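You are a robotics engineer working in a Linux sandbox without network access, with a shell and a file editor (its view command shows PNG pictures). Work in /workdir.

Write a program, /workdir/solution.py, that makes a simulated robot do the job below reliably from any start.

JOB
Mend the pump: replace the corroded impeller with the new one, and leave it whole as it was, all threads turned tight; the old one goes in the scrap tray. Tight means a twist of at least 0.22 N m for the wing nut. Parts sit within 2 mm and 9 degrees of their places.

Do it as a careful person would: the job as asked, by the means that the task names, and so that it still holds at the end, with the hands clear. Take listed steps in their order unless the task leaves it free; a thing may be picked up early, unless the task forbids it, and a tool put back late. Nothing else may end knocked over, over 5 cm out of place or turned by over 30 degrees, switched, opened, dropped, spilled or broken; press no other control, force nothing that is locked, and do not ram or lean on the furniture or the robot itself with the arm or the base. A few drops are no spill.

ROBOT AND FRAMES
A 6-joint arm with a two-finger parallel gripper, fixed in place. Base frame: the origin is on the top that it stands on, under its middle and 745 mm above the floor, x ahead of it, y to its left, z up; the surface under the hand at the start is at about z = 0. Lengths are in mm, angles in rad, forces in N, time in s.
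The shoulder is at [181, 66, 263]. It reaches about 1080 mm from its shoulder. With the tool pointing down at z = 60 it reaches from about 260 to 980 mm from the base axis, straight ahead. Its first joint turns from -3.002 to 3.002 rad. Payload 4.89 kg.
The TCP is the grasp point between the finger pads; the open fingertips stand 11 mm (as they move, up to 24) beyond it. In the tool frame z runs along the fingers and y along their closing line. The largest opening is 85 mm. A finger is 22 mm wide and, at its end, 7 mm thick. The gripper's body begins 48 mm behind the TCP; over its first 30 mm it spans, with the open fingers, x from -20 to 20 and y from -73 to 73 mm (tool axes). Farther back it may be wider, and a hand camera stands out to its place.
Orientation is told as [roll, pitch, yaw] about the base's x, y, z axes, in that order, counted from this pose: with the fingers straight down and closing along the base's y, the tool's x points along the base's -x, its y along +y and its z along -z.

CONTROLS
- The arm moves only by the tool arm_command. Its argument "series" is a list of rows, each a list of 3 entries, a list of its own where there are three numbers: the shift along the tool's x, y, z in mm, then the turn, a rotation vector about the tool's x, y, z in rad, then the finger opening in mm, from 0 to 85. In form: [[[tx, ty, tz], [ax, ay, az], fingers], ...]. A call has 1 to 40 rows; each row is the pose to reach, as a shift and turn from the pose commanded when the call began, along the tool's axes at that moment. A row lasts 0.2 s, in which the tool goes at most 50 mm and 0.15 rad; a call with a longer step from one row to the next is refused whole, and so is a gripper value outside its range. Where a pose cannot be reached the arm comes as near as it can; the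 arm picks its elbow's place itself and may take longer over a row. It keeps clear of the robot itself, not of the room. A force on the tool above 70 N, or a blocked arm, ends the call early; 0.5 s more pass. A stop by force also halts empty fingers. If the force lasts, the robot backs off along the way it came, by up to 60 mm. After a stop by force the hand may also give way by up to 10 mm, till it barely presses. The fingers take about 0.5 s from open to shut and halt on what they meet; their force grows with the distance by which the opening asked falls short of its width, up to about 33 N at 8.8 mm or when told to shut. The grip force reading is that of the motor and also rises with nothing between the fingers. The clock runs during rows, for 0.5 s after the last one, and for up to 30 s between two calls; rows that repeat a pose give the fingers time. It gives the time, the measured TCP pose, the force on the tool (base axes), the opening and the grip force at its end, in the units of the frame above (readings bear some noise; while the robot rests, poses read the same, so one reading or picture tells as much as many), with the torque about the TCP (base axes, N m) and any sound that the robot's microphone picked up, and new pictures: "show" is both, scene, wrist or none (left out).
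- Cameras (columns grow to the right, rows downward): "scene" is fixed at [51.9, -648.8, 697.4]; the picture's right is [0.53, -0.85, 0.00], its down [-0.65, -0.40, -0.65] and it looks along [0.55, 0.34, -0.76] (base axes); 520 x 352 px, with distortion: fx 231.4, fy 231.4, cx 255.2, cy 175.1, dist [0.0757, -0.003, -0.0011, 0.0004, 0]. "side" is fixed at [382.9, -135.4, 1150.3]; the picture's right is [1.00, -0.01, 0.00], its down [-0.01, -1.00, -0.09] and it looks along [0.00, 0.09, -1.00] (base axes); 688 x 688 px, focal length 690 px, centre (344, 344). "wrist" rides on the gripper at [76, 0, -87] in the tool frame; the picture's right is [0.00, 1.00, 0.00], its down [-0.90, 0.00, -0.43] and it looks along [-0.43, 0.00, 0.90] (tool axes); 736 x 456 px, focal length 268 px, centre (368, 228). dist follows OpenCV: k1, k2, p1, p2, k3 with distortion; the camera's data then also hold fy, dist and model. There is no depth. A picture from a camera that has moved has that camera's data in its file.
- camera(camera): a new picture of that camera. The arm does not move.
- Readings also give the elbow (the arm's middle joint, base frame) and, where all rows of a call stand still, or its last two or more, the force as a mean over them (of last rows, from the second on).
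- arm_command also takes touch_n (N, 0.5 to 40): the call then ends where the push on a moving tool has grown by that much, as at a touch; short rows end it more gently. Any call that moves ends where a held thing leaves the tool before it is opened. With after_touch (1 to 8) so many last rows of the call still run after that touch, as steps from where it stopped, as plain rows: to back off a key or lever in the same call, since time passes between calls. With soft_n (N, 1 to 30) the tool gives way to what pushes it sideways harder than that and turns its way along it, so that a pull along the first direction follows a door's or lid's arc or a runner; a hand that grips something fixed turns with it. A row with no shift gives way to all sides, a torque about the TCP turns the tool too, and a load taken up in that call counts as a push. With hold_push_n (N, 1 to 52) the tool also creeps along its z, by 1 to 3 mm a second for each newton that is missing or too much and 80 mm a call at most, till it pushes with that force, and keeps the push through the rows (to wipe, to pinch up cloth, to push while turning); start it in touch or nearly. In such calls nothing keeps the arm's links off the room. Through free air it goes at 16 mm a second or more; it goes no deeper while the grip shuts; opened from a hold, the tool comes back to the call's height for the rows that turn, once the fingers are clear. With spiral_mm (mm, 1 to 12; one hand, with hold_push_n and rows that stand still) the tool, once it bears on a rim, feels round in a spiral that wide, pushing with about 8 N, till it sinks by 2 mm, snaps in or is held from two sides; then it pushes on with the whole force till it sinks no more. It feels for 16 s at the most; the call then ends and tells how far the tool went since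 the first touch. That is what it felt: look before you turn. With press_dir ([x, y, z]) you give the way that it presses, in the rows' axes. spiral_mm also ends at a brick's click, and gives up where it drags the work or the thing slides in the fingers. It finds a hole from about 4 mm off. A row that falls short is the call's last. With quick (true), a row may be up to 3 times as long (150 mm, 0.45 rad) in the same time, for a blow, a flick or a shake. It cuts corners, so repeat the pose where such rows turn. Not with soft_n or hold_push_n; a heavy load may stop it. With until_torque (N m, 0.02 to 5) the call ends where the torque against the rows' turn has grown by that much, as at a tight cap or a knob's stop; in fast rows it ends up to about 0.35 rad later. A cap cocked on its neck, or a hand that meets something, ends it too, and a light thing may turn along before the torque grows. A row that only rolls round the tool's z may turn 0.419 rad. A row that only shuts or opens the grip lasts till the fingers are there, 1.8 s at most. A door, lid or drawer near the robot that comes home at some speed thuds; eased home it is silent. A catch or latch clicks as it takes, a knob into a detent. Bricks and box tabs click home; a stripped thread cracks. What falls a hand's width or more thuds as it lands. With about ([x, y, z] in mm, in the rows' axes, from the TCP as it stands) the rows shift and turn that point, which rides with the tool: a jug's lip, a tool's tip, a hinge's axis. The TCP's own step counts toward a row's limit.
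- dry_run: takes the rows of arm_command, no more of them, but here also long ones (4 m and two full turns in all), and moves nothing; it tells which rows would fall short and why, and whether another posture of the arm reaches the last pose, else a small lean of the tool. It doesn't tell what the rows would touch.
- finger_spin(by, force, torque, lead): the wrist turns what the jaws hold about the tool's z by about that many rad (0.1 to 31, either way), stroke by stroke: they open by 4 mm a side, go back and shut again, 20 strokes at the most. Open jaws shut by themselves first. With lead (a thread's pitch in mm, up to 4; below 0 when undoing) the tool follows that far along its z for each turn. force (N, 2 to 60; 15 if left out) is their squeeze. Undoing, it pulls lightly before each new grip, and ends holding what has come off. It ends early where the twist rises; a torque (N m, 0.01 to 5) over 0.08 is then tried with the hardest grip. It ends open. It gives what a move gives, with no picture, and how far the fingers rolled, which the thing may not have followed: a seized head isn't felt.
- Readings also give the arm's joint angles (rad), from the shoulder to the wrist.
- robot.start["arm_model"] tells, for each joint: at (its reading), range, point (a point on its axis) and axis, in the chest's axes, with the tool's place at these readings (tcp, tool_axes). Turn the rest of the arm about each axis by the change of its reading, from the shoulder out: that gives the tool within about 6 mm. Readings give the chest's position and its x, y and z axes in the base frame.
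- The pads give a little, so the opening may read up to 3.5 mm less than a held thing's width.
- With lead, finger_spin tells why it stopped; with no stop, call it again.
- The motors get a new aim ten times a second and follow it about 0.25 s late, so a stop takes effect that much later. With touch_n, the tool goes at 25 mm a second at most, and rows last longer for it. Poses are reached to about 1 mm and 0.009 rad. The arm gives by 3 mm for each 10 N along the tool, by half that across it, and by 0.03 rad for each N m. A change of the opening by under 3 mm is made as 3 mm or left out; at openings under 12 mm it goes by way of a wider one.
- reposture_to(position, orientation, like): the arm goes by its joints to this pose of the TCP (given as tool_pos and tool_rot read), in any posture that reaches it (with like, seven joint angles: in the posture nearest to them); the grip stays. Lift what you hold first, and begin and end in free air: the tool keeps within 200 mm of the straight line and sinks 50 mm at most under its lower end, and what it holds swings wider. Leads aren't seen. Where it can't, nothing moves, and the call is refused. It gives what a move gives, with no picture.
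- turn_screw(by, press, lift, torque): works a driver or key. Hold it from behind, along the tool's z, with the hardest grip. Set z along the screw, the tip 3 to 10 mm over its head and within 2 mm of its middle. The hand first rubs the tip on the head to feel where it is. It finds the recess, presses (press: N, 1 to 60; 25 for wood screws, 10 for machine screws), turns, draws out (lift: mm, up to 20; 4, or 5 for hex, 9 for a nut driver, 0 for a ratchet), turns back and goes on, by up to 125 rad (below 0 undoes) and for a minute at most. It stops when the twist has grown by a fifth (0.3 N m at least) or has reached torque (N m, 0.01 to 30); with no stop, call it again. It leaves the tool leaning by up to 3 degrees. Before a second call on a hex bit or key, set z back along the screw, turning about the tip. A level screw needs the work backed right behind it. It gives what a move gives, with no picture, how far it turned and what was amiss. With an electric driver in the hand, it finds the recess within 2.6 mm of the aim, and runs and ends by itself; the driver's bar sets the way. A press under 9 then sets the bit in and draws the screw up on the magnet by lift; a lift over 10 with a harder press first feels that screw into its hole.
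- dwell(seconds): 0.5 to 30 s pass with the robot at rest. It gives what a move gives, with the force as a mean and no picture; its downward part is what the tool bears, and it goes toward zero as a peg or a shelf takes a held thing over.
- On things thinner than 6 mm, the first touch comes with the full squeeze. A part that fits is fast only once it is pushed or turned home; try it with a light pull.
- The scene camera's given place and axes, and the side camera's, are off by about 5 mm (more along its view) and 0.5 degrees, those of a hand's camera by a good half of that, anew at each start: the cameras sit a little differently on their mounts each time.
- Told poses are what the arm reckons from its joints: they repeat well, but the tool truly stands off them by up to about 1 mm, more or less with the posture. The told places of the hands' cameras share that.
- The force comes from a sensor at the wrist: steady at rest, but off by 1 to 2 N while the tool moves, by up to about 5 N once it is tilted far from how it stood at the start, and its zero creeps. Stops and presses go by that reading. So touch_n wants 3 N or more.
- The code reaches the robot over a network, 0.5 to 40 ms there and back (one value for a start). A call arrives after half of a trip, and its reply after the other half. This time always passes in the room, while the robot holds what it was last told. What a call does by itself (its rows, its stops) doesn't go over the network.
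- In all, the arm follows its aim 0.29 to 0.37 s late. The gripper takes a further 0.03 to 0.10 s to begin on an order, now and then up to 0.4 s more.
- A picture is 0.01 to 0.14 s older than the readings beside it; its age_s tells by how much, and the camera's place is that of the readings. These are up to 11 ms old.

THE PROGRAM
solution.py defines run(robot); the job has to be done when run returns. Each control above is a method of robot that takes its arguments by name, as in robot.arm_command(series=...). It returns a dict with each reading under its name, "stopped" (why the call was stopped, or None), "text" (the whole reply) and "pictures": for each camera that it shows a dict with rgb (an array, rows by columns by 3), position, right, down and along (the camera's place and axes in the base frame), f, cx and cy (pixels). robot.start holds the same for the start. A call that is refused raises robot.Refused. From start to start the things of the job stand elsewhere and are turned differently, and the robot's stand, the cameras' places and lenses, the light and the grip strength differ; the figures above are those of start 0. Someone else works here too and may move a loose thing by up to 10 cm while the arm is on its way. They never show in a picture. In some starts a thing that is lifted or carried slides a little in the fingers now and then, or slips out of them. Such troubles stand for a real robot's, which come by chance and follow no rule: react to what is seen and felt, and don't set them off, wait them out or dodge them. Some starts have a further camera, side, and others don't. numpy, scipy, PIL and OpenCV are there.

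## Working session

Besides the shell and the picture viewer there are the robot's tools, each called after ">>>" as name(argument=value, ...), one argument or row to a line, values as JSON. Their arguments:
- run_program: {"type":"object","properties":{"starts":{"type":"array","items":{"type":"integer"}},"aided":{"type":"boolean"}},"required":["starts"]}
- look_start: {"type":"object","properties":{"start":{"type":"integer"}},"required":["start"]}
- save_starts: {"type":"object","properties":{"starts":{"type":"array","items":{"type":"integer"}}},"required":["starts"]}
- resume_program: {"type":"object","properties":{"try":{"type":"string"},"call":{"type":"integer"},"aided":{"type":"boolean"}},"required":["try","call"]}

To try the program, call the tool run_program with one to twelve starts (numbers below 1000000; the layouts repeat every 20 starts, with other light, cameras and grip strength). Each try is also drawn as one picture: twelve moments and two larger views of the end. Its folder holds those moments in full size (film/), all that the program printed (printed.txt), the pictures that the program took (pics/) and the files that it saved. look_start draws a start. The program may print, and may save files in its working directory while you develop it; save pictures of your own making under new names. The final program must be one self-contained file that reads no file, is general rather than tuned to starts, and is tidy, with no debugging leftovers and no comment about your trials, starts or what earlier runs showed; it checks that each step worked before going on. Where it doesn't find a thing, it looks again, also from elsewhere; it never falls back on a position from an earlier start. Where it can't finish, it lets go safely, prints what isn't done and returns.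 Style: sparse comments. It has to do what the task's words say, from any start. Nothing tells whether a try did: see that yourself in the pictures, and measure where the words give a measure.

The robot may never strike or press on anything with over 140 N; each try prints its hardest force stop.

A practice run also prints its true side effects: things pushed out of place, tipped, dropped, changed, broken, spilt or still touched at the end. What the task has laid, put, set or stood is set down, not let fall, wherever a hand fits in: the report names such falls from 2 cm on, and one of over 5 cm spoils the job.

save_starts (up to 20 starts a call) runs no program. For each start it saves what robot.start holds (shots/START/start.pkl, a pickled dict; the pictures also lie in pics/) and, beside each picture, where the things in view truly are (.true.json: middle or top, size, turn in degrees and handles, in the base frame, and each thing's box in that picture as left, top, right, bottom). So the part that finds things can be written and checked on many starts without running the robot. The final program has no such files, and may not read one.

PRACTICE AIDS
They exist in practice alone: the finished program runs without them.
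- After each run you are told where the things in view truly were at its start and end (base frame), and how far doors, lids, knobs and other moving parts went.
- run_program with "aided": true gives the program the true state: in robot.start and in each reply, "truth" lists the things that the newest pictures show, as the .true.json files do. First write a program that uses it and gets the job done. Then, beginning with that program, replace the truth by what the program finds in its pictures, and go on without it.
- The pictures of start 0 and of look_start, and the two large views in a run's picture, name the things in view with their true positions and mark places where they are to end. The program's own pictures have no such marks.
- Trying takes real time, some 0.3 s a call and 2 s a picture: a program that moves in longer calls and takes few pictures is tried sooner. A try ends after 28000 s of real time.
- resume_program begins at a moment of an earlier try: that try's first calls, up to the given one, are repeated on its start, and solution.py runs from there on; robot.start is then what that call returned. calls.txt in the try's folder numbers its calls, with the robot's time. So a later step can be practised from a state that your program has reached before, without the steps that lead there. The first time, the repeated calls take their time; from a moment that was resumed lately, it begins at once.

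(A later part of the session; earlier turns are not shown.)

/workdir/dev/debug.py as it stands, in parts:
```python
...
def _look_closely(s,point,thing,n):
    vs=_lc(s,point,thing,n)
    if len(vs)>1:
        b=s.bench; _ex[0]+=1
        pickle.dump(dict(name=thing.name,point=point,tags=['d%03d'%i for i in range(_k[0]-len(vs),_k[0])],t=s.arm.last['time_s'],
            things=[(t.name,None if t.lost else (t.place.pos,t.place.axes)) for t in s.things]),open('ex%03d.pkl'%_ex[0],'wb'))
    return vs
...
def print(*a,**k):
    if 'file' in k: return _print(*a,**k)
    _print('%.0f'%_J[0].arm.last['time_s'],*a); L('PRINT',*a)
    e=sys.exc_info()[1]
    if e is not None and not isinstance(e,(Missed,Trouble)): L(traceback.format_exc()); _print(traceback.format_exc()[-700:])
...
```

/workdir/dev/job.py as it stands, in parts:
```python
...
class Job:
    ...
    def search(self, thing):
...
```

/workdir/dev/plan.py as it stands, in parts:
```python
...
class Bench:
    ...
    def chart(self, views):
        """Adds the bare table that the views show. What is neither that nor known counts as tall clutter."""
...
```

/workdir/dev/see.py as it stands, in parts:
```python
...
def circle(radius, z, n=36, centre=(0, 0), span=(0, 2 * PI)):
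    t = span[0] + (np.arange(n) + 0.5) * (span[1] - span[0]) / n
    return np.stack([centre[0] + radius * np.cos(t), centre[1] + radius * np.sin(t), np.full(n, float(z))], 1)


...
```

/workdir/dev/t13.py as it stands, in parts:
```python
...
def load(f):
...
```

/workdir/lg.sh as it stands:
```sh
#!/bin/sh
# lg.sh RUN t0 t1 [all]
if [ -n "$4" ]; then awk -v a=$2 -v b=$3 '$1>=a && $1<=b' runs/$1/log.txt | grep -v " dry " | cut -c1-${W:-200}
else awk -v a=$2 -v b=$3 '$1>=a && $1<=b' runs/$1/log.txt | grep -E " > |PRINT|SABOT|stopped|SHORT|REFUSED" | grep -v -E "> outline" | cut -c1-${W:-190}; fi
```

>>> run_program(
  starts=[107,108,109,110,111,112,113,114,115,116,117,118],
  aided=true,
)

```text
start 107: the program ran to its end; ended at 756 s after 256 calls; force stops 0; side effects: none; picture: runs/046_start107/film.png
truly, at the start (base frame, mm): new impeller middle [505.0, -475.0, 13.0], turned -40.0 degrees; pump cover middle [351.0, -356.0, 176.0], turned -45.0 degrees; wing nut middle [314.0, -297.0, 171.0], turned -45.0 degrees; wing nut middle [410.0, -393.0, 171.0], turned -45.0 degrees; corroded impeller middle [362.0, -345.0, 165.0], turned -45.0 degrees; scrap tray inside top [665.0, -502.0, 4.0], turned -45.0 degrees
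truly, at the end (base frame, mm): new impeller middle [362.0, -345.0, 165.0], turned 51.0 degrees; pump cover middle [352.0, -355.0, 176.0], turned -45.0 degrees; wing nut middle [314.0, -297.0, 171.0], turned -35.0 degrees; wing nut middle [410.0, -393.0, 171.0], turned -15.0 degrees; corroded impeller middle [666.0, -502.0, 17.0], turned -49.0 degrees; scrap tray inside top [665.0, -502.0, 4.0], turned -45.0 degrees
711 The pump is mended.
727 first  grip 29.8 w 4.4 [0.31, 0.45, 0.44, 0.49, 0.48, 0.5, 0.53, 0.54]
744 second grip 30.2 w 5.1 [0.25, 0.33, 0.43, 0.49, 0.54, 0.55, 0.56, 0.55]

start 108: the program ran to its end; ended at 868 s after 290 calls; force stops 0; side effects: none; picture: runs/046_start108/film.png
truly, at the start (base frame, mm): new impeller middle [353.0, -374.0, 13.0], turned -135.0 degrees; pump cover middle [245.0, -250.0, 176.0], turned -45.0 degrees; wing nut middle [208.0, -191.0, 171.0], turned -45.0 degrees; wing nut middle [304.0, -287.0, 171.0], turned -45.0 degrees; corroded impeller middle [256.0, -239.0, 165.0], turned -45.0 degrees; scrap tray inside top [559.0, -396.0, 4.0], turned -45.0 degrees
truly, at the end (base frame, mm): new impeller middle [256.0, -239.0, 165.0], turned -46.0 degrees; pump cover middle [245.0, -250.0, 176.0], turned -45.0 degrees; wing nut middle [208.0, -191.0, 171.0], turned -52.0 degrees; wing nut middle [304.0, -287.0, 171.0], turned -20.0 degrees; corroded impeller middle [558.0, -396.0, 17.0], turned -51.0 degrees; scrap tray inside top [559.0, -396.0, 4.0], turned -45.0 degrees
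374 Trying again: the new impeller slipped out
484 Trying again: the second wing nut wasn't where it had been seen
822 The pump is mended.
839 first  grip 37.0 w 4.4 [0.04, 0.22, 0.31, 0.4, 0.53, 0.41, 0.51, 0.55]
857 second grip 37.2 w 4.8 [0.44, 0.43, 0.59, 0.72, 0.7, 0.62, 0.65, 0.75]

start 109: the program ran to its end; ended at 749 s after 251 calls; force stops 0; side effects: none; picture: runs/046_start109/film.png
truly, at the start (base frame, mm): new impeller middle [481.0, -398.0, 13.0], turned 55.0 degrees; pump cover middle [316.0, -320.0, 176.0], turned -45.0 degrees; wing nut middle [279.0, -262.0, 171.0], turned -45.0 degrees; wing nut middle [375.0, -358.0, 171.0], turned -45.0 degrees; corroded impeller middle [327.0, -310.0, 165.0], turned -45.0 degrees; scrap tray inside top [629.0, -467.0, 4.0], turned -45.0 degrees; scrap tray middle [629.0, -467.0, 14.0], turned -45.0 degrees
truly, at the end (base frame, mm): new impeller middle [327.0, -310.0, 165.0], turned 49.0 degrees; pump cover middle [316.0, -320.0, 176.0], turned -45.0 degrees; wing nut middle [279.0, -262.0, 171.0], turned -37.0 degrees; wing nut middle [375.0, -358.0, 171.0], turned -14.0 degrees; corroded impeller middle [629.0, -468.0, 17.0], turned -50.0 degrees; scrap tray inside top [629.0, -467.0, 4.0], turned -45.0 degrees
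704 The pump is mended.
720 first  grip 34.5 w 4.4 [0.13, 0.28, 0.45, 0.42, 0.36, 0.42, 0.49, 0.46]
738 second grip 34.7 w 4.8 [0.26, 0.54, 0.53, 0.54, 0.6, 0.61, 0.67, 0.68]

start 110: the program ran to its end; ended at 782 s after 272 calls; force stops 0; side effects: none; picture: runs/046_start110/film.png
truly, at the start (base frame, mm): new impeller middle [408.0, -413.0, 13.0], turned -56.0 degrees; pump cover middle [281.0, -285.0, 176.0], turned -45.0 degrees; wing nut middle [243.0, -226.0, 171.0], turned -45.0 degrees; wing nut middle [339.0, -322.0, 171.0], turned -45.0 degrees; corroded impeller middle [291.0, -274.0, 165.0], turned -45.0 degrees; scrap tray inside top [566.0, -359.0, 4.0], turned 90.0 degrees
truly, at the end (base frame, mm): new impeller middle [292.0, -274.0, 165.0], turned 45.0 degrees; pump cover middle [280.0, -285.0, 176.0], turned -45.0 degrees; wing nut middle [243.0, -226.0, 171.0], turned -40.0 degrees; wing nut middle [339.0, -322.0, 171.0], turned -18.0 degrees; corroded impeller middle [568.0, -359.0, 17.0], turned -44.0 degrees; scrap tray inside top [566.0, -359.0, 4.0], turned 90.0 degrees; pump leaflet middle [315.0, 127.0, 133.0], turned -27.0 degrees
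390 Trying again: the cover wasn't where it had been seen
740 The pump is mended.
755 first  grip 26.1 w 4.9 [0.16, 0.34, 0.45, 0.5, 0.52, 0.47, 0.52, 0.51]
772 second grip 26.6 w 5.2 [0.24, 0.33, 0.45, 0.5, 0.5, 0.54, 0.56, 0.53]

start 111: the program ran to its end; ended at 833 s after 298 calls; force stops 0; side effects: none; picture: runs/046_start111/film.png
truly, at the start (base frame, mm): new impeller middle [639.0, -296.0, 13.0], turned -65.0 degrees; pump cover middle [422.0, -285.0, 176.0], turned -45.0 degrees; wing nut middle [385.0, -226.0, 171.0], turned -45.0 degrees; wing nut middle [481.0, -323.0, 171.0], turned -45.0 degrees; corroded impeller middle [433.0, -274.0, 165.0], turned -45.0 degrees; scrap tray inside top [735.0, -431.0, 4.0], turned -45.0 degrees
truly, at the end (base frame, mm): new impeller middle [433.0, -275.0, 165.0], turned -45.0 degrees; pump cover middle [422.0, -286.0, 176.0], turned -45.0 degrees; wing nut middle [385.0, -226.0, 171.0], turned -20.0 degrees; wing nut middle [481.0, -323.0, 171.0], turned -3.0 degrees; corroded impeller middle [734.0, -431.0, 17.0], turned -22.0 degrees; scrap tray inside top [735.0, -431.0, 4.0], turned -45.0 degrees
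299 Trying again: the cover slipped out
378 Trying again: the corroded impeller slipped out
790 The pump is mended.
805 first  grip 35.9 w 4.5 [0.33, 0.37, 0.46, 0.43, 0.41, 0.48, 0.43, 0.53]
822 second grip 35.6 w 4.8 [0.32, 0.53, 0.49, 0.59, 0.63, 0.64, 0.65, 0.67]

start 112: the program ran to its end; ended at 734 s after 312 calls; force stops 0; side effects: none; picture: runs/046_start112/film.png
truly, at the start (base frame, mm): new impeller middle [450.0, -135.0, 13.0], turned -66.0 degrees; pump cover middle [281.0, -144.0, 176.0], turned -45.0 degrees; wing nut middle [243.0, -85.0, 171.0], turned -45.0 degrees; wing nut middle [339.0, -181.0, 171.0], turned -45.0 degrees; corroded impeller middle [291.0, -133.0, 165.0], turned -45.0 degrees; scrap tray inside top [542.0, -285.0, 4.0], turned 168.0 degrees
truly, at the end (base frame, mm): new impeller middle [291.0, -133.0, 165.0], turned -47.0 degrees; pump cover middle [281.0, -144.0, 176.0], turned -45.0 degrees; wing nut middle [243.0, -85.0, 171.0], turned 19.0 degrees; wing nut middle [339.0, -181.0, 171.0], turned -6.0 degrees; corroded impeller middle [542.0, -285.0, 17.0], turned -45.0 degrees; scrap tray inside top [542.0, -285.0, 4.0], turned 168.0 degrees
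683 The pump is mended.
702 first  grip 35.3 w 4.5 [0.22, 0.35, 0.39, 0.48, 0.41, 0.45, 0.38, 0.46]
723 second grip 36.2 w 4.8 [0.08, 0.19, 0.42, 0.57, 0.65, 0.62, 0.73, 0.69]

start 113: the program ran to its end; ended at 729 s after 255 calls; force stops 0; side effects: none; picture: runs/046_start113/film.png
truly, at the start (base frame, mm): new impeller middle [190.0, -701.0, 13.0], turned -157.0 degrees; pump cover middle [197.0, -500.0, 176.0], turned -90.0 degrees; wing nut middle [212.0, -432.0, 171.0], turned -90.0 degrees; wing nut middle [212.0, -568.0, 171.0], turned -90.0 degrees; corroded impeller middle [212.0, -500.0, 165.0], turned -90.0 degrees; scrap tray inside top [351.0, -610.0, 4.0], turned -95.0 degrees
truly, at the end (base frame, mm): new impeller middle [212.0, -500.0, 165.0], turned -180.0 degrees; pump cover middle [197.0, -499.0, 176.0], turned -90.0 degrees; wing nut middle [212.0, -432.0, 171.0], turned -55.0 degrees; wing nut middle [212.0, -568.0, 171.0], turned -38.0 degrees; corroded impeller middle [351.0, -609.0, 17.0], turned -76.0 degrees; scrap tray inside top [351.0, -610.0, 4.0], turned -95.0 degrees; scrap tray middle [351.0, -610.0, 14.0], turned -95.0 degrees
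687 The pump is mended.
702 first  grip 36.6 w 4.4 [0.31, 0.4, 0.5, 0.47, 0.43, 0.52, 0.47, 0.48]
719 second grip 36.9 w 4.8 [0.29, 0.45, 0.53, 0.69, 0.69, 0.7, 0.7, 0.72]

start 114: the program ran to its end; ended at 793 s after 274 calls; force stops 0; side effects: none; picture: runs/046_start114/film.png
truly, at the start (base frame, mm): new impeller middle [447.0, -341.0, 13.0], turned -70.0 degrees; pump cover middle [316.0, -179.0, 176.0], turned -45.0 degrees; wing nut middle [279.0, -120.0, 171.0], turned -45.0 degrees; wing nut middle [375.0, -216.0, 171.0], turned -45.0 degrees; corroded impeller middle [327.0, -168.0, 165.0], turned -45.0 degrees; scrap tray inside top [629.0, -325.0, 4.0], turned -45.0 degrees
truly, at the end (base frame, mm): new impeller middle [327.0, -168.0, 165.0], turned -140.0 degrees; pump cover middle [316.0, -179.0, 176.0], turned -46.0 degrees; wing nut middle [279.0, -120.0, 171.0], turned -26.0 degrees; wing nut middle [375.0, -216.0, 171.0], turned -9.0 degrees; corroded impeller middle [629.0, -324.0, 17.0], turned -41.0 degrees; scrap tray inside top [629.0, -325.0, 4.0], turned -45.0 degrees; pump leaflet middle [236.0, 256.0, 133.0], turned -31.0 degrees
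425 Trying again: the second wing nut wasn't where it had been seen
750 The pump is mended.
765 first  grip 32.2 w 4.4 [0.06, 0.29, 0.35, 0.53, 0.44, 0.41, 0.47, 0.53]
783 second grip 33.4 w 5.3 [0.09, 0.2, 0.43, 0.46, 0.61, 0.6, 0.57, 0.6]

start 115: the program ran to its end; ended at 739 s after 252 calls; force stops 0; side effects: none; picture: runs/046_start115/film.png
truly, at the start (base frame, mm): new impeller middle [126.0, -619.0, 13.0], turned -114.0 degrees; pump cover middle [197.0, -500.0, 176.0], turned -90.0 degrees; wing nut middle [212.0, -432.0, 171.0], turned -90.0 degrees; wing nut middle [212.0, -568.0, 171.0], turned -90.0 degrees; corroded impeller middle [212.0, -500.0, 165.0], turned -90.0 degrees; scrap tray inside top [274.0, -667.0, 4.0], turned 7.0 degrees
truly, at the end (base frame, mm): new impeller middle [212.0, -500.0, 165.0], turned 85.0 degrees; pump cover middle [197.0, -501.0, 176.0], turned -90.0 degrees; wing nut middle [212.0, -432.0, 171.0], turned -46.0 degrees; wing nut middle [212.0, -568.0, 171.0], turned -38.0 degrees; corroded impeller middle [274.0, -667.0, 17.0], turned -105.0 degrees; scrap tray inside top [274.0, -667.0, 4.0], turned 7.0 degrees; scrap tray middle [274.0, -667.0, 14.0], turned 7.0 degrees
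696 The pump is mended.
711 first  grip 25.7 w 5.0 [0.11, 0.28, 0.34, 0.4, 0.45, 0.49, 0.48, 0.46]
728 second grip 26.3 w 5.6 [0.38, 0.41, 0.48, 0.47, 0.5, 0.5, 0.5, 0.5]

start 116: the program ran to its end; ended at 929 s after 297 calls; force stops 1, the hardest at 70 N; side effects: none; picture: runs/046_start116/film.png
truly, at the start (base frame, mm): new impeller middle [166.0, -649.0, 13.0], turned -151.0 degrees; pump cover middle [147.0, -450.0, 176.0], turned -90.0 degrees; wing nut middle [162.0, -382.0, 171.0], turned -90.0 degrees; wing nut middle [162.0, -518.0, 171.0], turned -90.0 degrees; corroded impeller middle [162.0, -450.0, 165.0], turned -90.0 degrees; scrap tray inside top [265.0, -775.0, 4.0], turned -90.0 degrees
truly, at the end (base frame, mm): new impeller middle [166.0, -649.0, 13.0], turned -151.0 degrees; pump cover middle [473.0, -328.0, 28.0], turned 17.0 degrees; wing nut middle [54.0, -747.0, 11.0], turned -101.0 degrees; wing nut middle [353.0, -594.0, 11.0], turned -75.0 degrees; corroded impeller middle [162.0, -450.0, 165.0], turned -90.0 degrees; scrap tray inside top [265.0, -775.0, 4.0], turned -90.0 degrees; scrap tray middle [265.0, -775.0, 14.0], turned -90.0 degrees
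302 Trying again: the cover slipped out
922 Stopped: the cover wasn't found. Not done: taking off the cover, scrapping the corroded impeller, fitting the new impeller, fitting the cover, screwing on the second wing nut, screwing on the first wing nut, tightening the second wing nut.
ile "solution.py", line 2067, in run
    try: _run(Spy(robot))
         ~~~~^^^^^^^^^^^^
  File "solution.py", line 1983, in run
    job.withdraw()
    ~~~~~~~~~~~~^^
  File "solution.py", line 2075, in _withdraw
    yaw=s.over_nut(nut,stud,stud.high); z=stud.foot[2]+nut.hold
  File "solution.py", line 1749, in over_nut
    if not self.go(stud.pose(yaw, nut.place.pos[2] + 62, stud.opening), "wrist"):
           ~~~~~~~^^^^^^^^^^^^^^^^^^^^^^^^^^^^^^^^^^^^^^^^^^^^^^^^^^^^^^^^^^^^^^
  File "solution.py", line 1430, in go
    self.follow(way, show)
    ~~~~~~~~~~~^^^^^^^^^^^
  File "solution.py", line 1425, in follow
    raise Missed("the way was blocked")
<run_path>.Missed: the way was blocked

start 117: the program ran to its end; ended at 731 s after 252 calls; force stops 0; side effects: none; picture: runs/046_start117/film.png
truly, at the start (base frame, mm): new impeller middle [553.0, -243.0, 13.0], turned 91.0 degrees; pump cover middle [281.0, -285.0, 176.0], turned -45.0 degrees; wing nut middle [243.0, -226.0, 171.0], turned -45.0 degrees; wing nut middle [339.0, -322.0, 171.0], turned -45.0 degrees; corroded impeller middle [291.0, -274.0, 165.0], turned -45.0 degrees; scrap tray inside top [594.0, -431.0, 4.0], turned -45.0 degrees
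truly, at the end (base frame, mm): new impeller middle [291.0, -275.0, 165.0], turned 45.0 degrees; pump cover middle [281.0, -285.0, 176.0], turned -45.0 degrees; wing nut middle [243.0, -226.0, 171.0], turned -44.0 degrees; wing nut middle [339.0, -322.0, 171.0], turned -14.0 degrees; corroded impeller middle [594.0, -430.0, 17.0], turned -50.0 degrees; scrap tray inside top [594.0, -431.0, 4.0], turned -45.0 degrees; pump leaflet middle [237.0, 154.0, 133.0], turned -40.0 degrees
688 The pump is mended.
704 first  grip 32.6 w 4.5 [0.25, 0.31, 0.33, 0.4, 0.42, 0.37, 0.5, 0.41]
720 second grip 33.5 w 5.3 [0.31, 0.47, 0.56, 0.57, 0.6, 0.65, 0.62, 0.62]

start 118: the program ran to its end; ended at 735 s after 251 calls; force stops 0; side effects: none; picture: runs/046_start118/film.png
truly, at the start (base frame, mm): new impeller middle [495.0, -326.0, 13.0], turned -173.0 degrees; pump cover middle [351.0, -214.0, 176.0], turned -45.0 degrees; wing nut middle [314.0, -156.0, 171.0], turned -45.0 degrees; wing nut middle [410.0, -252.0, 171.0], turned -45.0 degrees; corroded impeller middle [362.0, -204.0, 165.0], turned -45.0 degrees; scrap tray inside top [665.0, -361.0, 4.0], turned -45.0 degrees
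truly, at the end (base frame, mm): new impeller middle [362.0, -204.0, 165.0], turned 136.0 degrees; pump cover middle [352.0, -214.0, 176.0], turned -45.0 degrees; wing nut middle [314.0, -156.0, 171.0], turned -24.0 degrees; wing nut middle [410.0, -252.0, 171.0], turned -5.0 degrees; corroded impeller middle [668.0, -360.0, 17.0], turned -41.0 degrees; scrap tray inside top [665.0, -361.0, 4.0], turned -45.0 degrees
692 The pump is mended.
707 first  grip 35.4 w 4.4 [0.37, 0.41, 0.41, 0.45, 0.4, 0.42, 0.42, 0.45]
724 second grip 35.7 w 4.8 [0.21, 0.51, 0.54, 0.59, 0.63, 0.69, 0.67, 0.71]
```

```bash
cd /workdir && W=190 ./lg.sh 046_start116 290 930 | grep -v -E "> match" | cut -c1-190 | head -70; grep -n "force on the tool" runs/046_start116/log.txt | tail -2 | cut -c1-220
```

```text
 290.0 #72   > refit cover [161.4, -450.8, 150.0] y-89.9 t0 TRUE [162.0, -450.0, 176.0] y-90.0 t0 0.1s
 292.8 #73   > refit cover [161.6, -450.9, 150.0] y-89.8 t0 TRUE [162.0, -450.0, 176.0] y-90.0 t0 0.1s
 294.8 #74   > refit cover [161.2, -450.8, 150.0] y-89.9 t0 TRUE [162.0, -450.0, 176.0] y-90.0 t0 0.1s
 294.8 #74   > grasp cover PLAIN  w 40 yaw -1.57 lean [0. 0. 0.]
 297.6 #76   > hold cover in hand [-0.4  0.  54.9] 0.0s
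 299.5 #77   > spots cover [[421.0, -687.0, 0.0], [37.0, -631.0, 0.0], [469.0, -683.0, 0.0]] 0.1s
 299.5 #79 park/set_down 28  [238.3, -520.9, 240.4] [0.0, 0.0, -1.48] w 0.0 F [0.2, 0.0, 0.3] Tz -0.01 stopped in row 9: the held thing left the tool; the commanded pose is    
 302.0 #80 PRINT Trying again: the cover slipped out
 318.7 #86   > candidates cover [[449.0, -339.0, 27.0]] 2.0s
 338.6 #95   > examine cover [468.6, -316.3, 2.9] y17.1 t0 TRUE [468.6, -313.7, 28.0] y17.0 t3 0.8s
 352.9 #101   > candidates cover [[469.0, -355.0, 27.0], [181.0, -623.0, 27.0]] 2.4s
 376.7 #109   > examine cover [468.5, -316.4, 3.0] y17.0 t0 TRUE [468.6, -313.7, 28.0] y17.0 t3 0.7s
 390.1 #115   > examine cover None TRUE [468.6, -313.7, 28.0] y17.0 t3 11.7s
 390.1 #115   > examine cover None TRUE [468.6, -313.7, 28.0] y17.0 t3 12.6s
 417.0 #121   > candidates cover [[441.0, -363.0, 27.0], [145.0, -643.0, 37.0]] 2.8s
 440.8 #129   > examine cover [468.6, -316.2, 2.9] y17.1 t0 TRUE [468.6, -313.7, 28.0] y17.0 t3 0.9s
 453.7 #135   > examine cover None TRUE [468.6, -313.7, 28.0] y17.0 t3 9.9s
 453.7 #135   > examine cover None TRUE [468.6, -313.7, 28.0] y17.0 t3 10.6s
 480.3 #141   > candidates cover [[493.0, -339.0, 27.0], [185.0, -403.0, 73.0]] 2.4s
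 507.6 #149   > examine cover [468.6, -316.6, 3.0] y17.0 t0 TRUE [468.6, -313.7, 28.0] y17.0 t3 0.9s
 523.1 #156   > examine cover None TRUE [468.6, -313.7, 28.0] y17.0 t3 12.0s
 523.1 #156   > examine cover None TRUE [468.6, -313.7, 28.0] y17.0 t3 12.7s
 549.4 #162   > candidates cover [[233.0, 81.0, 27.0], [149.0, -399.0, 73.0]] 2.3s
 565.8 #171   > examine cover None TRUE [468.6, -313.7, 28.0] y17.0 t3 8.3s
 565.8 #171   > examine cover None TRUE [468.6, -313.7, 28.0] y17.0 t3 8.9s
 591.8 #187   > examine cover None TRUE [468.6, -313.7, 28.0] y17.0 t3 10.0s
 591.8 #187   > examine cover None TRUE [468.6, -313.7, 28.0] y17.0 t3 10.5s
 608.6 #198   > candidates cover [[149.0, -619.0, 27.0], [293.0, -479.0, 27.0]] 0.7s
 622.2 #204   > examine cover None TRUE [468.6, -313.7, 28.0] y17.0 t3 11.8s
 622.2 #204   > examine cover None TRUE [468.6, -313.7, 28.0] y17.0 t3 12.5s
 647.3 #211   > examine cover None TRUE [468.6, -313.7, 28.0] y17.0 t3 15.0s
 647.3 #211   > examine cover None TRUE [468.6, -313.7, 28.0] y17.0 t3 15.7s
 677.6 #217   > candidates cover [[149.0, -503.0, 73.0], [165.0, -675.0, 37.0]] 2.3s
 690.3 #221   > examine cover None TRUE [468.6, -313.7, 28.0] y17.0 t3 12.0s
 690.3 #221   > examine cover None TRUE [468.6, -313.7, 28.0] y17.0 t3 12.4s
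 715.1 #227   > examine cover None TRUE [468.6, -313.7, 28.0] y17.0 t3 9.6s
 715.1 #227   > examine cover None TRUE [468.6, -313.7, 28.0] y17.0 t3 10.3s
 739.6 #233   > candidates cover [[421.0, -343.0, 27.0], [197.0, -659.0, 27.0]] 1.7s
 759.2 #241   > examine cover [468.6, -316.2, 3.1] y17.1 t0 TRUE [468.6, -313.7, 28.0] y17.0 t3 0.9s
 773.0 #247   > examine cover None TRUE [468.6, -313.7, 28.0] y17.0 t3 11.1s
 773.0 #247   > examine cover None TRUE [468.6, -313.7, 28.0] y17.0 t3 11.8s
 799.7 #256   > candidates cover [[129.0, -671.0, 27.0], [177.0, -503.0, 73.0]] 2.3s
 815.3 #262   > examine cover None TRUE [468.6, -313.7, 28.0] y17.0 t3 10.3s
 815.3 #262   > examine cover None TRUE [468.6, -313.7, 28.0] y17.0 t3 10.9s
 840.0 #268   > examine cover None TRUE [468.6, -313.7, 28.0] y17.0 t3 11.1s
 840.0 #268   > examine cover None TRUE [468.6, -313.7, 28.0] y17.0 t3 11.6s
 866.1 #274   > candidates cover [[173.0, -655.0, 52.0]] 1.3s
 879.7 #280   > examine cover None TRUE [468.6, -313.7, 28.0] y17.0 t3 10.1s
 879.7 #280   > examine cover None TRUE [468.6, -313.7, 28.0] y17.0 t3 10.5s
 904.6 #286   > candidates cover [[457.0, -383.0, 27.0]] 1.4s
 921.8 #294   > examine cover [468.5, -316.2, 3.2] y17.1 t0 TRUE [468.6, -313.7, 28.0] y17.0 t3 0.8s
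 921.8 #294 PRINT Stopped: the cover wasn't found. Not done: taking off the cover, scrapping the corroded impeller, fitting the new impeller, fitting the cover, screwing on the second wing n
 921.8 #296 _withdraw/over_nut 27  [161.7, -518.9, 175.0] [-0.0, 0.0, -1.32] w 16.7 F [1.3, 1.7, 4.1] Tz -0.01 stopped in row 24: the force on the tool passed its limit at 70 N (the   d098_o
73: 275.0 #68 park/set_down 18 {'touch_n': 3} [53.0, -747.3, 39.4] [0.0, -0.0, -1.76] w 4.2 F [0.9, -0.6, 1.1] Tz 0.0 stopped in row 11: the force on the tool changed by as much as was ask   
332: 921.8 #296 _withdraw/over_nut 27  [161.7, -518.9, 175.0] [-0.0, 0.0, -1.32] w 16.7 F [1.3, 1.7, 4.1] Tz -0.01 stopped in row 24: the force on the tool passed its limit at 70 N (the   d098_over_nut
```

View /workdir/runs/046_start116/film.png

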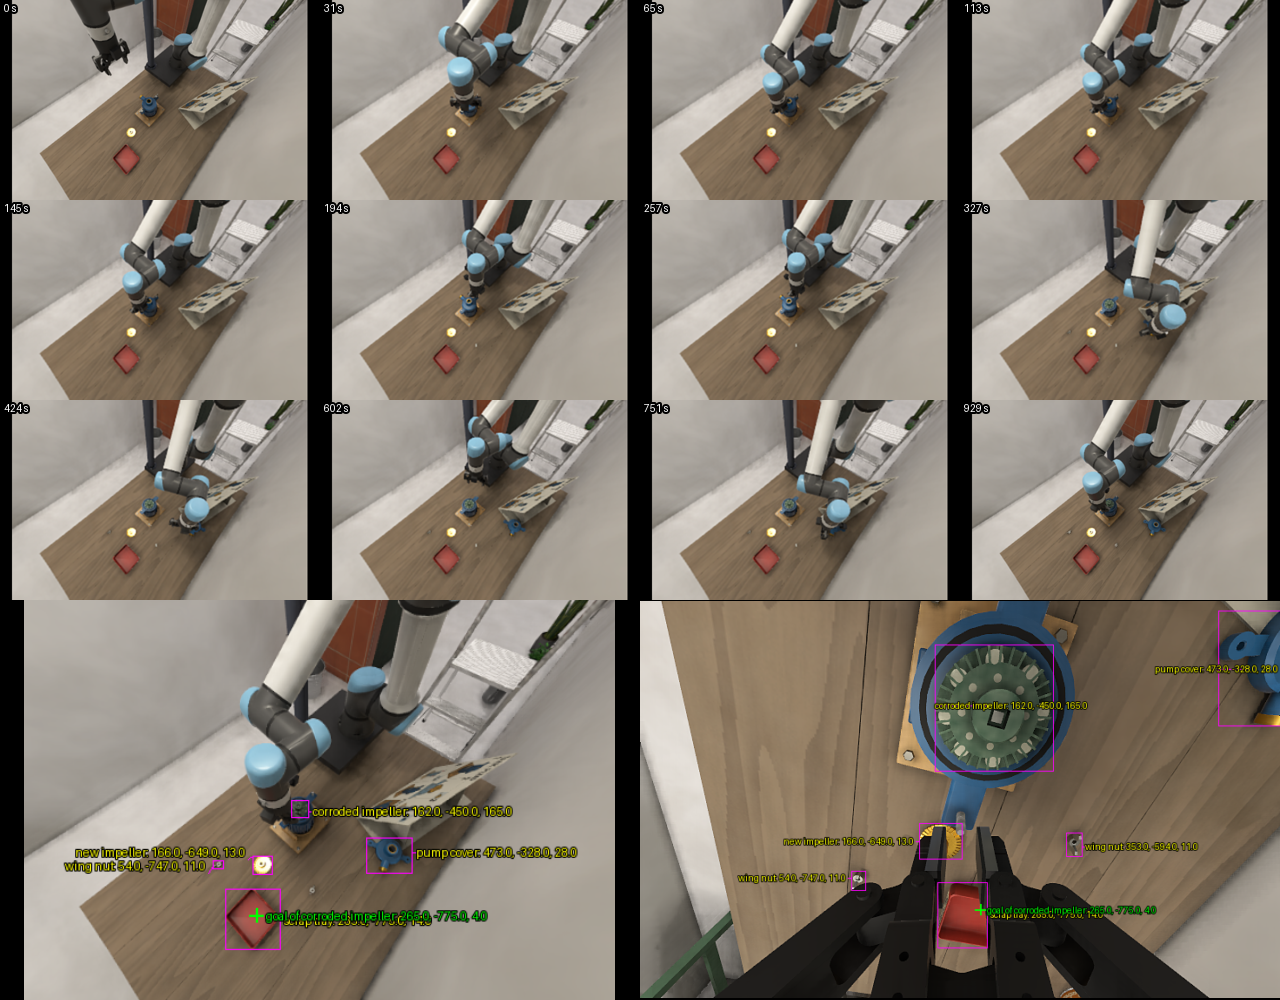

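```bash
cd /workdir && cat > /tmp/fp.py <<'E'
import glob,re,numpy as np,json
for f in sorted(glob.glob('/workdir/runs/0[34]*/log.txt')):
    L=[l for l in open(f) if re.search(r'> (examine|candidates|refit|grasp)|PRINT',l)]
    for i,l in enumerate(L[:-1]):
        m=re.search(r'> examine (.*?) (\[.*?\]) y(\S+) t(\d+) (TRUE (\[.*?\]))?',l)
        if not m or (l.split()[0]==L[i+1].split()[0] and 'examine' in L[i+1]): continue
        p=np.array(json.loads(m[2])); q=np.array(json.loads(m[6])) if m[6] else None
        d=None if q is None else np.linalg.norm((p-q)[:2])
        rej='examine' in L[i+1] or 'Stopped' in L[i+1] or ('candidates' in L[i+1] and float(L[i+1].split()[0])-float(l.split()[0])<30 and m[1] in L[i+1])
        if d is None or d>(60 if m[1]=='cover' else 25) or rej: print(f[14:-8],l.split()[0],m[1][-9:],m[2],'t'+m[4],None if d is None else round(d),'REJ' if rej else '')
E
python3 /tmp/fp.py | awk '{print}' | tail -70
```

```text
038_start4 480.8 None TRUE [243.0, -226.0, 171.0] t0 None 
038_start4 523.7 None TRUE [243.0, -226.0, 171.0] t0 None REJ
038_start4 541.6 None TRUE [243.0, -226.0, 171.0] t0 None REJ
038_start4 570.1 None TRUE [243.0, -226.0, 171.0] t0 None 
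038_start4 610.9 None TRUE [243.0, -226.0, 171.0] t0 None REJ
038_start4 633.7 None TRUE [243.0, -226.0, 171.0] t0 None REJ
038_start4 651.7 None TRUE [243.0, -226.0, 171.0] t0 None 
038_start4 685.7 None TRUE [243.0, -226.0, 171.0] t0 None REJ
038_start4 699.5 None TRUE [335.0, -335.0, 31.0] t43 None 
038_start4 741.0 None TRUE [243.0, -226.0, 171.0] t0 None REJ
038_start4 763.9 None TRUE [335.0, -335.0, 31.0] t43 None 
038_start4 822.5 None TRUE [335.0, -335.0, 31.0] t43 None 
038_start4 861.0 None TRUE [243.0, -226.0, 171.0] t0 None REJ
038_start4 883.2 None TRUE [243.0, -226.0, 171.0] t0 None REJ
038_start4 904.2 None TRUE [243.0, -226.0, 171.0] t0 None 
038_start4 939.5 None TRUE [243.0, -226.0, 171.0] t0 None REJ
038_start4 964.7 None TRUE [243.0, -226.0, 171.0] t0 None REJ
038_start4 987.3 None TRUE [243.0, -226.0, 171.0] t0 None 
038_start4 1029.8 None TRUE [243.0, -226.0, 171.0] t0 None REJ
038_start4 1045.9 None TRUE [243.0, -226.0, 171.0] t0 None REJ
039_start55 534.5 None TRUE [534.0, -452.0, 27.0] t139 None REJ
039_start58 533.6 None TRUE [84.0, -170.0, 6.0] t115 None REJ
039_start58 551.3 None TRUE [84.0, -170.0, 6.0] t115 None REJ
039_start58 568.0 None TRUE [84.0, -170.0, 6.0] t115 None 
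039_start58 616.9 None TRUE [84.0, -170.0, 6.0] t115 None 
039_start58 665.6 None TRUE [84.0, -170.0, 6.0] t115 None REJ
039_start58 696.9 None TRUE [84.0, -170.0, 6.0] t115 None 
039_start58 731.4 None TRUE [84.0, -170.0, 6.0] t115 None REJ
039_start58 751.6 None TRUE [84.0, -170.0, 6.0] t115 None REJ
039_start58 768.5 None TRUE [84.0, -170.0, 6.0] t115 None 
039_start58 815.1 None TRUE [626.0, -142.0, 11.0] t0 None REJ
039_start58 830.9 None TRUE [626.0, -142.0, 11.0] t0 None 
039_start58 870.9 None TRUE [84.0, -170.0, 6.0] t115 None 
039_start58 913.4 None TRUE [84.0, -170.0, 6.0] t115 None 
039_start58 957.8 None TRUE [626.0, -142.0, 11.0] t0 None REJ
039_start58 979.3 None TRUE [84.0, -170.0, 6.0] t115 None 
039_start58 1021.3 None TRUE [626.0, -142.0, 11.0] t0 None REJ
039_start58 1047.5 None TRUE [84.0, -170.0, 6.0] t115 None REJ
039_start58 1078.8 None TRUE [626.0, -142.0, 11.0] t0 None 
039_start58 1124.2 None TRUE [84.0, -170.0, 6.0] t115 None REJ
039_start58 1150.1 None TRUE [84.0, -170.0, 6.0] t115 None REJ
039_start58 1168.6 None TRUE [84.0, -170.0, 6.0] t115 None 
039_start58 1209.3 None TRUE [84.0, -170.0, 6.0] t115 None REJ
039_start58 1231.7 None TRUE [84.0, -170.0, 6.0] t115 None REJ
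039_start58 1259.4 None TRUE [84.0, -170.0, 6.0] t115 None 
039_start58 1293.2 None TRUE [626.0, -142.0, 11.0] t0 None 
039_start58 1357.7 None TRUE [84.0, -170.0, 6.0] t115 None 
039_start58 1424.4 None TRUE [84.0, -170.0, 6.0] t115 None 
039_start58 1468.1 None TRUE [626.0, -142.0, 11.0] t0 None 
039_start58 1509.0 None TRUE [626.0, -142.0, 11.0] t0 None REJ
040_start60 314.1 None TRUE [474.0, -389.0, 11.0] t0 None 
046_start116 338.6 cover [468.6, -316.3, 2.9] t0 3 REJ
046_start116 376.7 cover [468.5, -316.4, 3.0] t0 3 REJ
046_start116 390.1 None TRUE [468.6, -313.7, 28.0] t3 None 
046_start116 440.8 cover [468.6, -316.2, 2.9] t0 2 REJ
046_start116 453.7 None TRUE [468.6, -313.7, 28.0] t3 None 
046_start116 507.6 cover [468.6, -316.6, 3.0] t0 3 REJ
046_start116 523.1 None TRUE [468.6, -313.7, 28.0] t3 None 
046_start116 565.8 None TRUE [468.6, -313.7, 28.0] t3 None REJ
046_start116 591.8 None TRUE [468.6, -313.7, 28.0] t3 None 
046_start116 622.2 None TRUE [468.6, -313.7, 28.0] t3 None REJ
046_start116 647.3 None TRUE [468.6, -313.7, 28.0] t3 None 
046_start116 690.3 None TRUE [468.6, -313.7, 28.0] t3 None REJ
046_start116 715.1 None TRUE [468.6, -313.7, 28.0] t3 None 
046_start116 759.2 cover [468.6, -316.2, 3.1] t0 2 REJ
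046_start116 773.0 None TRUE [468.6, -313.7, 28.0] t3 None 
046_start116 815.3 None TRUE [468.6, -313.7, 28.0] t3 None REJ
046_start116 840.0 None TRUE [468.6, -313.7, 28.0] t3 None 
046_start116 879.7 None TRUE [468.6, -313.7, 28.0] t3 None 
046_start116 921.8 cover [468.5, -316.2, 3.2] t0 3 REJ
```

```bash
cd /workdir && python3 /tmp/fp.py | grep -v "None TRUE" | grep -v 046_ | tail -50; cat dev/loop.py; cat dev/conf.py; cat dev/sab.py
```

```text
030_start17 456.7  wing nut [242.5, -226.5, 159.2] t0 1 REJ
030_start3 538.2  wing nut [347.3, -12.7, 8.0] t55 199 
032_start17 1018.1  wing nut [180.5, 116.5, 55.6] t94 466 
035_start18 887.1  impeller [349.9, -438.3, 6.7] t151 1177 
035_start18 1455.6  impeller [354.5, -437.0, 30.2] t142 1182 
035_start8 581.8  impeller [528.2, -53.8, -0.4] t147 1329 
035_start8 983.5  impeller [527.3, -35.9, -33.1] t70 1343 REJ


# ---- dev harness: drops one kind of thing again and again (not part of the final program)
import random
_rng=random.Random()
def _drop(s,way):
    t=s.held; rows=s.arm.rows(way[0]+way[1],35); k=_rng.randrange(0,len(rows))
    if HIGH and _rng.random()<HIGH:
        ks=[i for i,p in enumerate(rows) if p.pos[2]>200 and apart(p.pos,s.bench.pump.pos)>40]
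        k=_rng.choice(ks) if ks else k
    op=t.grip+(30 if _rng.random()<.5 else 12)
    part=rows[:k]+[p.but(grip=op) for p in rows[k:k+3]]
    L('SABOTAGE',t.name,'at',part[-1].pos.round(),k,len(rows))
    s.arm.move(*part,step=50); s.arm.grip(op); s.arm.move(s.arm.cmd.raised(50)); s.arm.grip(0)
    try: s.move(s.arm.cmd)
    except Missed: pass
def _aimed(s,t):
    b=s.bench
    for _ in range(200):
        c=_rng.choice([b.pump.pos]*3+[x.place.pos for x in (s.tray,s.new) if not x.lost and x is not t])
        p=at(c+_rng.uniform(20,150 if c is b.pump.pos else 90)*heading(_rng.uniform(0,7)),0); y=s.arm.neutral(p)+_rng.uniform(-2,2)
        pose=Pose(at(p,t.hold+25),y,0,leaning(y,_rng.uniform(-.8,.6)))
        pose=pose.raised(max(0,b.rise(b.shape(pose,t),14,t,False)+22)); way=s.plan(pose)
        if way: break
    else: return False
    s.follow(way); op=t.grip+25; L('SABOTAGE',t.name,'at',pose.pos.round(),0,0)
    s.arm.grip(op); s.arm.move(s.arm.cmd.raised(50)); s.arm.grip(0)
    try: s.move(s.arm.cmd)
    except Missed: pass
    return True
def _loop(robot):
    s=Job(robot); s.persist(s.survey)
    kind=_rng.choice(KINDS); L('PRINT kind',kind)
    if kind in('cover','old'):
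        for n,st in zip(s.nuts,s.studs): s.persist(s.take_off,n)
        s.persist(s.take_off,s.cover); t=s.cover if kind=='cover' else s.old
        seat=s.bench.pump([0,0,236 if kind=='cover' else 220])
    elif kind=='nut':
        i=_rng.randrange(2); t=s.nuts[i]; s.persist(s.take_off,t); seat=at(s.studs[i].foot,222)
    else:
        t=s.new; seat=s.bench.pump([0,0,270])
    s.persist(s.fetch,t); n=0
    while s.arm.last['time_s']<UNTIL:
        home=s.arm.cmd; spot=_rng.choice(s.bench.spots(t,seat)[:2])
        y=s.arm.neutral(seat)
        if kind=='cover': y+=wrap(s.bench.pump.yaw-t.in_hand.carried(Pose(seat,y,0)).yaw)
        else: y+=_rng.uniform(-1,1)
        try:
            if not s.go(Pose(seat,y,0)): L('no way to seat')
            way=s.plan(Pose(at(spot,t.hold+20),s.arm.neutral(spot)+_rng.uniform(-1,1),0))
            if way is None: continue
            if _rng.random()<AIM:
                if not _aimed(s,t): continue
                way=None
            elif _rng.random()<.4:
                s.follow(way); way=s.plan(Pose(seat,y,0))
                if way is None: continue
            if way: _drop(s,way)
        except Missed as m: L('PRINT real',m)
        t0=s.arm.last['time_s']; n+=1
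        def again():
            if kind=='nut' and s.held is None:
                s.search(t) if t.lost else 0
                if s.studs[i].bears(t): L('PRINT back on stud'); s.unscrew(t,s.studs[i]); s.lift(); return
                t.lost=True if False else t.lost
            s.fetch(t)
        try: s.persist(s.fetch,t)
        except (Trouble,Missed) as e: L('PRINT FAIL',n,e); print('FAIL',kind,n,e); break
        L('PRINT RECOVERED',n,'in %.0f'%(s.arm.last['time_s']-t0))
    print('END',kind,n)
    s.withdraw()
_run=_loop
KINDS=['nut'];HIGH=.5;AIM=.25;UNTIL=800


# ---- dev harness: lets go of things mid-carry (not part of the final program)
import random
_rng=random.Random(); _cnt=collections.Counter(); _step=[None]
SAB=dict(p=0.4,most=1)
_ps=Job.persist
def _persist(s,step,*a):
    _step[0]=(step.__name__,getattr(a[0],'name','') if a else ''); return _ps(s,step,*a)
Job.persist=_persist
_fw=Job.follow
def _follow(s,way,show=None):
    t=s.held
    if t is not None and not t.grasp.handle and _cnt[_step[0]]<SAB['most'] and _rng.random()<SAB['p']:
        _cnt[_step[0]]+=1
        rows=s.arm.rows(way[0]+way[1],35); k=_rng.randrange(0,len(rows))
        op=t.grip+(30 if _rng.random()<.5 else 12)
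        part=rows[:k]+[p.but(grip=op) for p in rows[k:k+3]]
        L('SABOTAGE',t.name,_step[0],'at',part[-1].pos.round(),k,len(rows))
        s.arm.move(*part,step=50); s.arm.grip(op); s.arm.move(s.arm.cmd.raised(50)); s.arm.grip(0)
        s.move(s.arm.cmd)
        return
    return _fw(s,way,show)
Job.follow=_follow
```

```bash
cd /workdir && python3 - <<'E'
import numpy as np,cv2,pickle
from PIL import Image
ims=[]
for r,pts in (('046_start116',[(468,-316)]),('046_start110',[]),('046_start114',[]),('046_start107',[])):
    im=np.array(Image.open(f'runs/{r}/chart.png')); c=pickle.load(open(f'runs/{r}/cal.pkl','rb'))['c']
    for x,y in pts+[tuple(c[:2]),(60,0)]: cv2.circle(im,(int((y-c[1])/4+175),int((x-c[0])/4+175)),3,(255,255,255),-1)
    ims.append(im)
import glob
f=sorted(glob.glob('runs/046_start116/d0[12]?_look_closely.png'))[:2]
top=np.hstack(ims); bot=np.hstack([cv2.resize(np.array(Image.open(g)),(702,435)) for g in f])
Image.fromarray(np.vstack([top,bot])).save('v/a.png')
E
```

```text
(no output)
```

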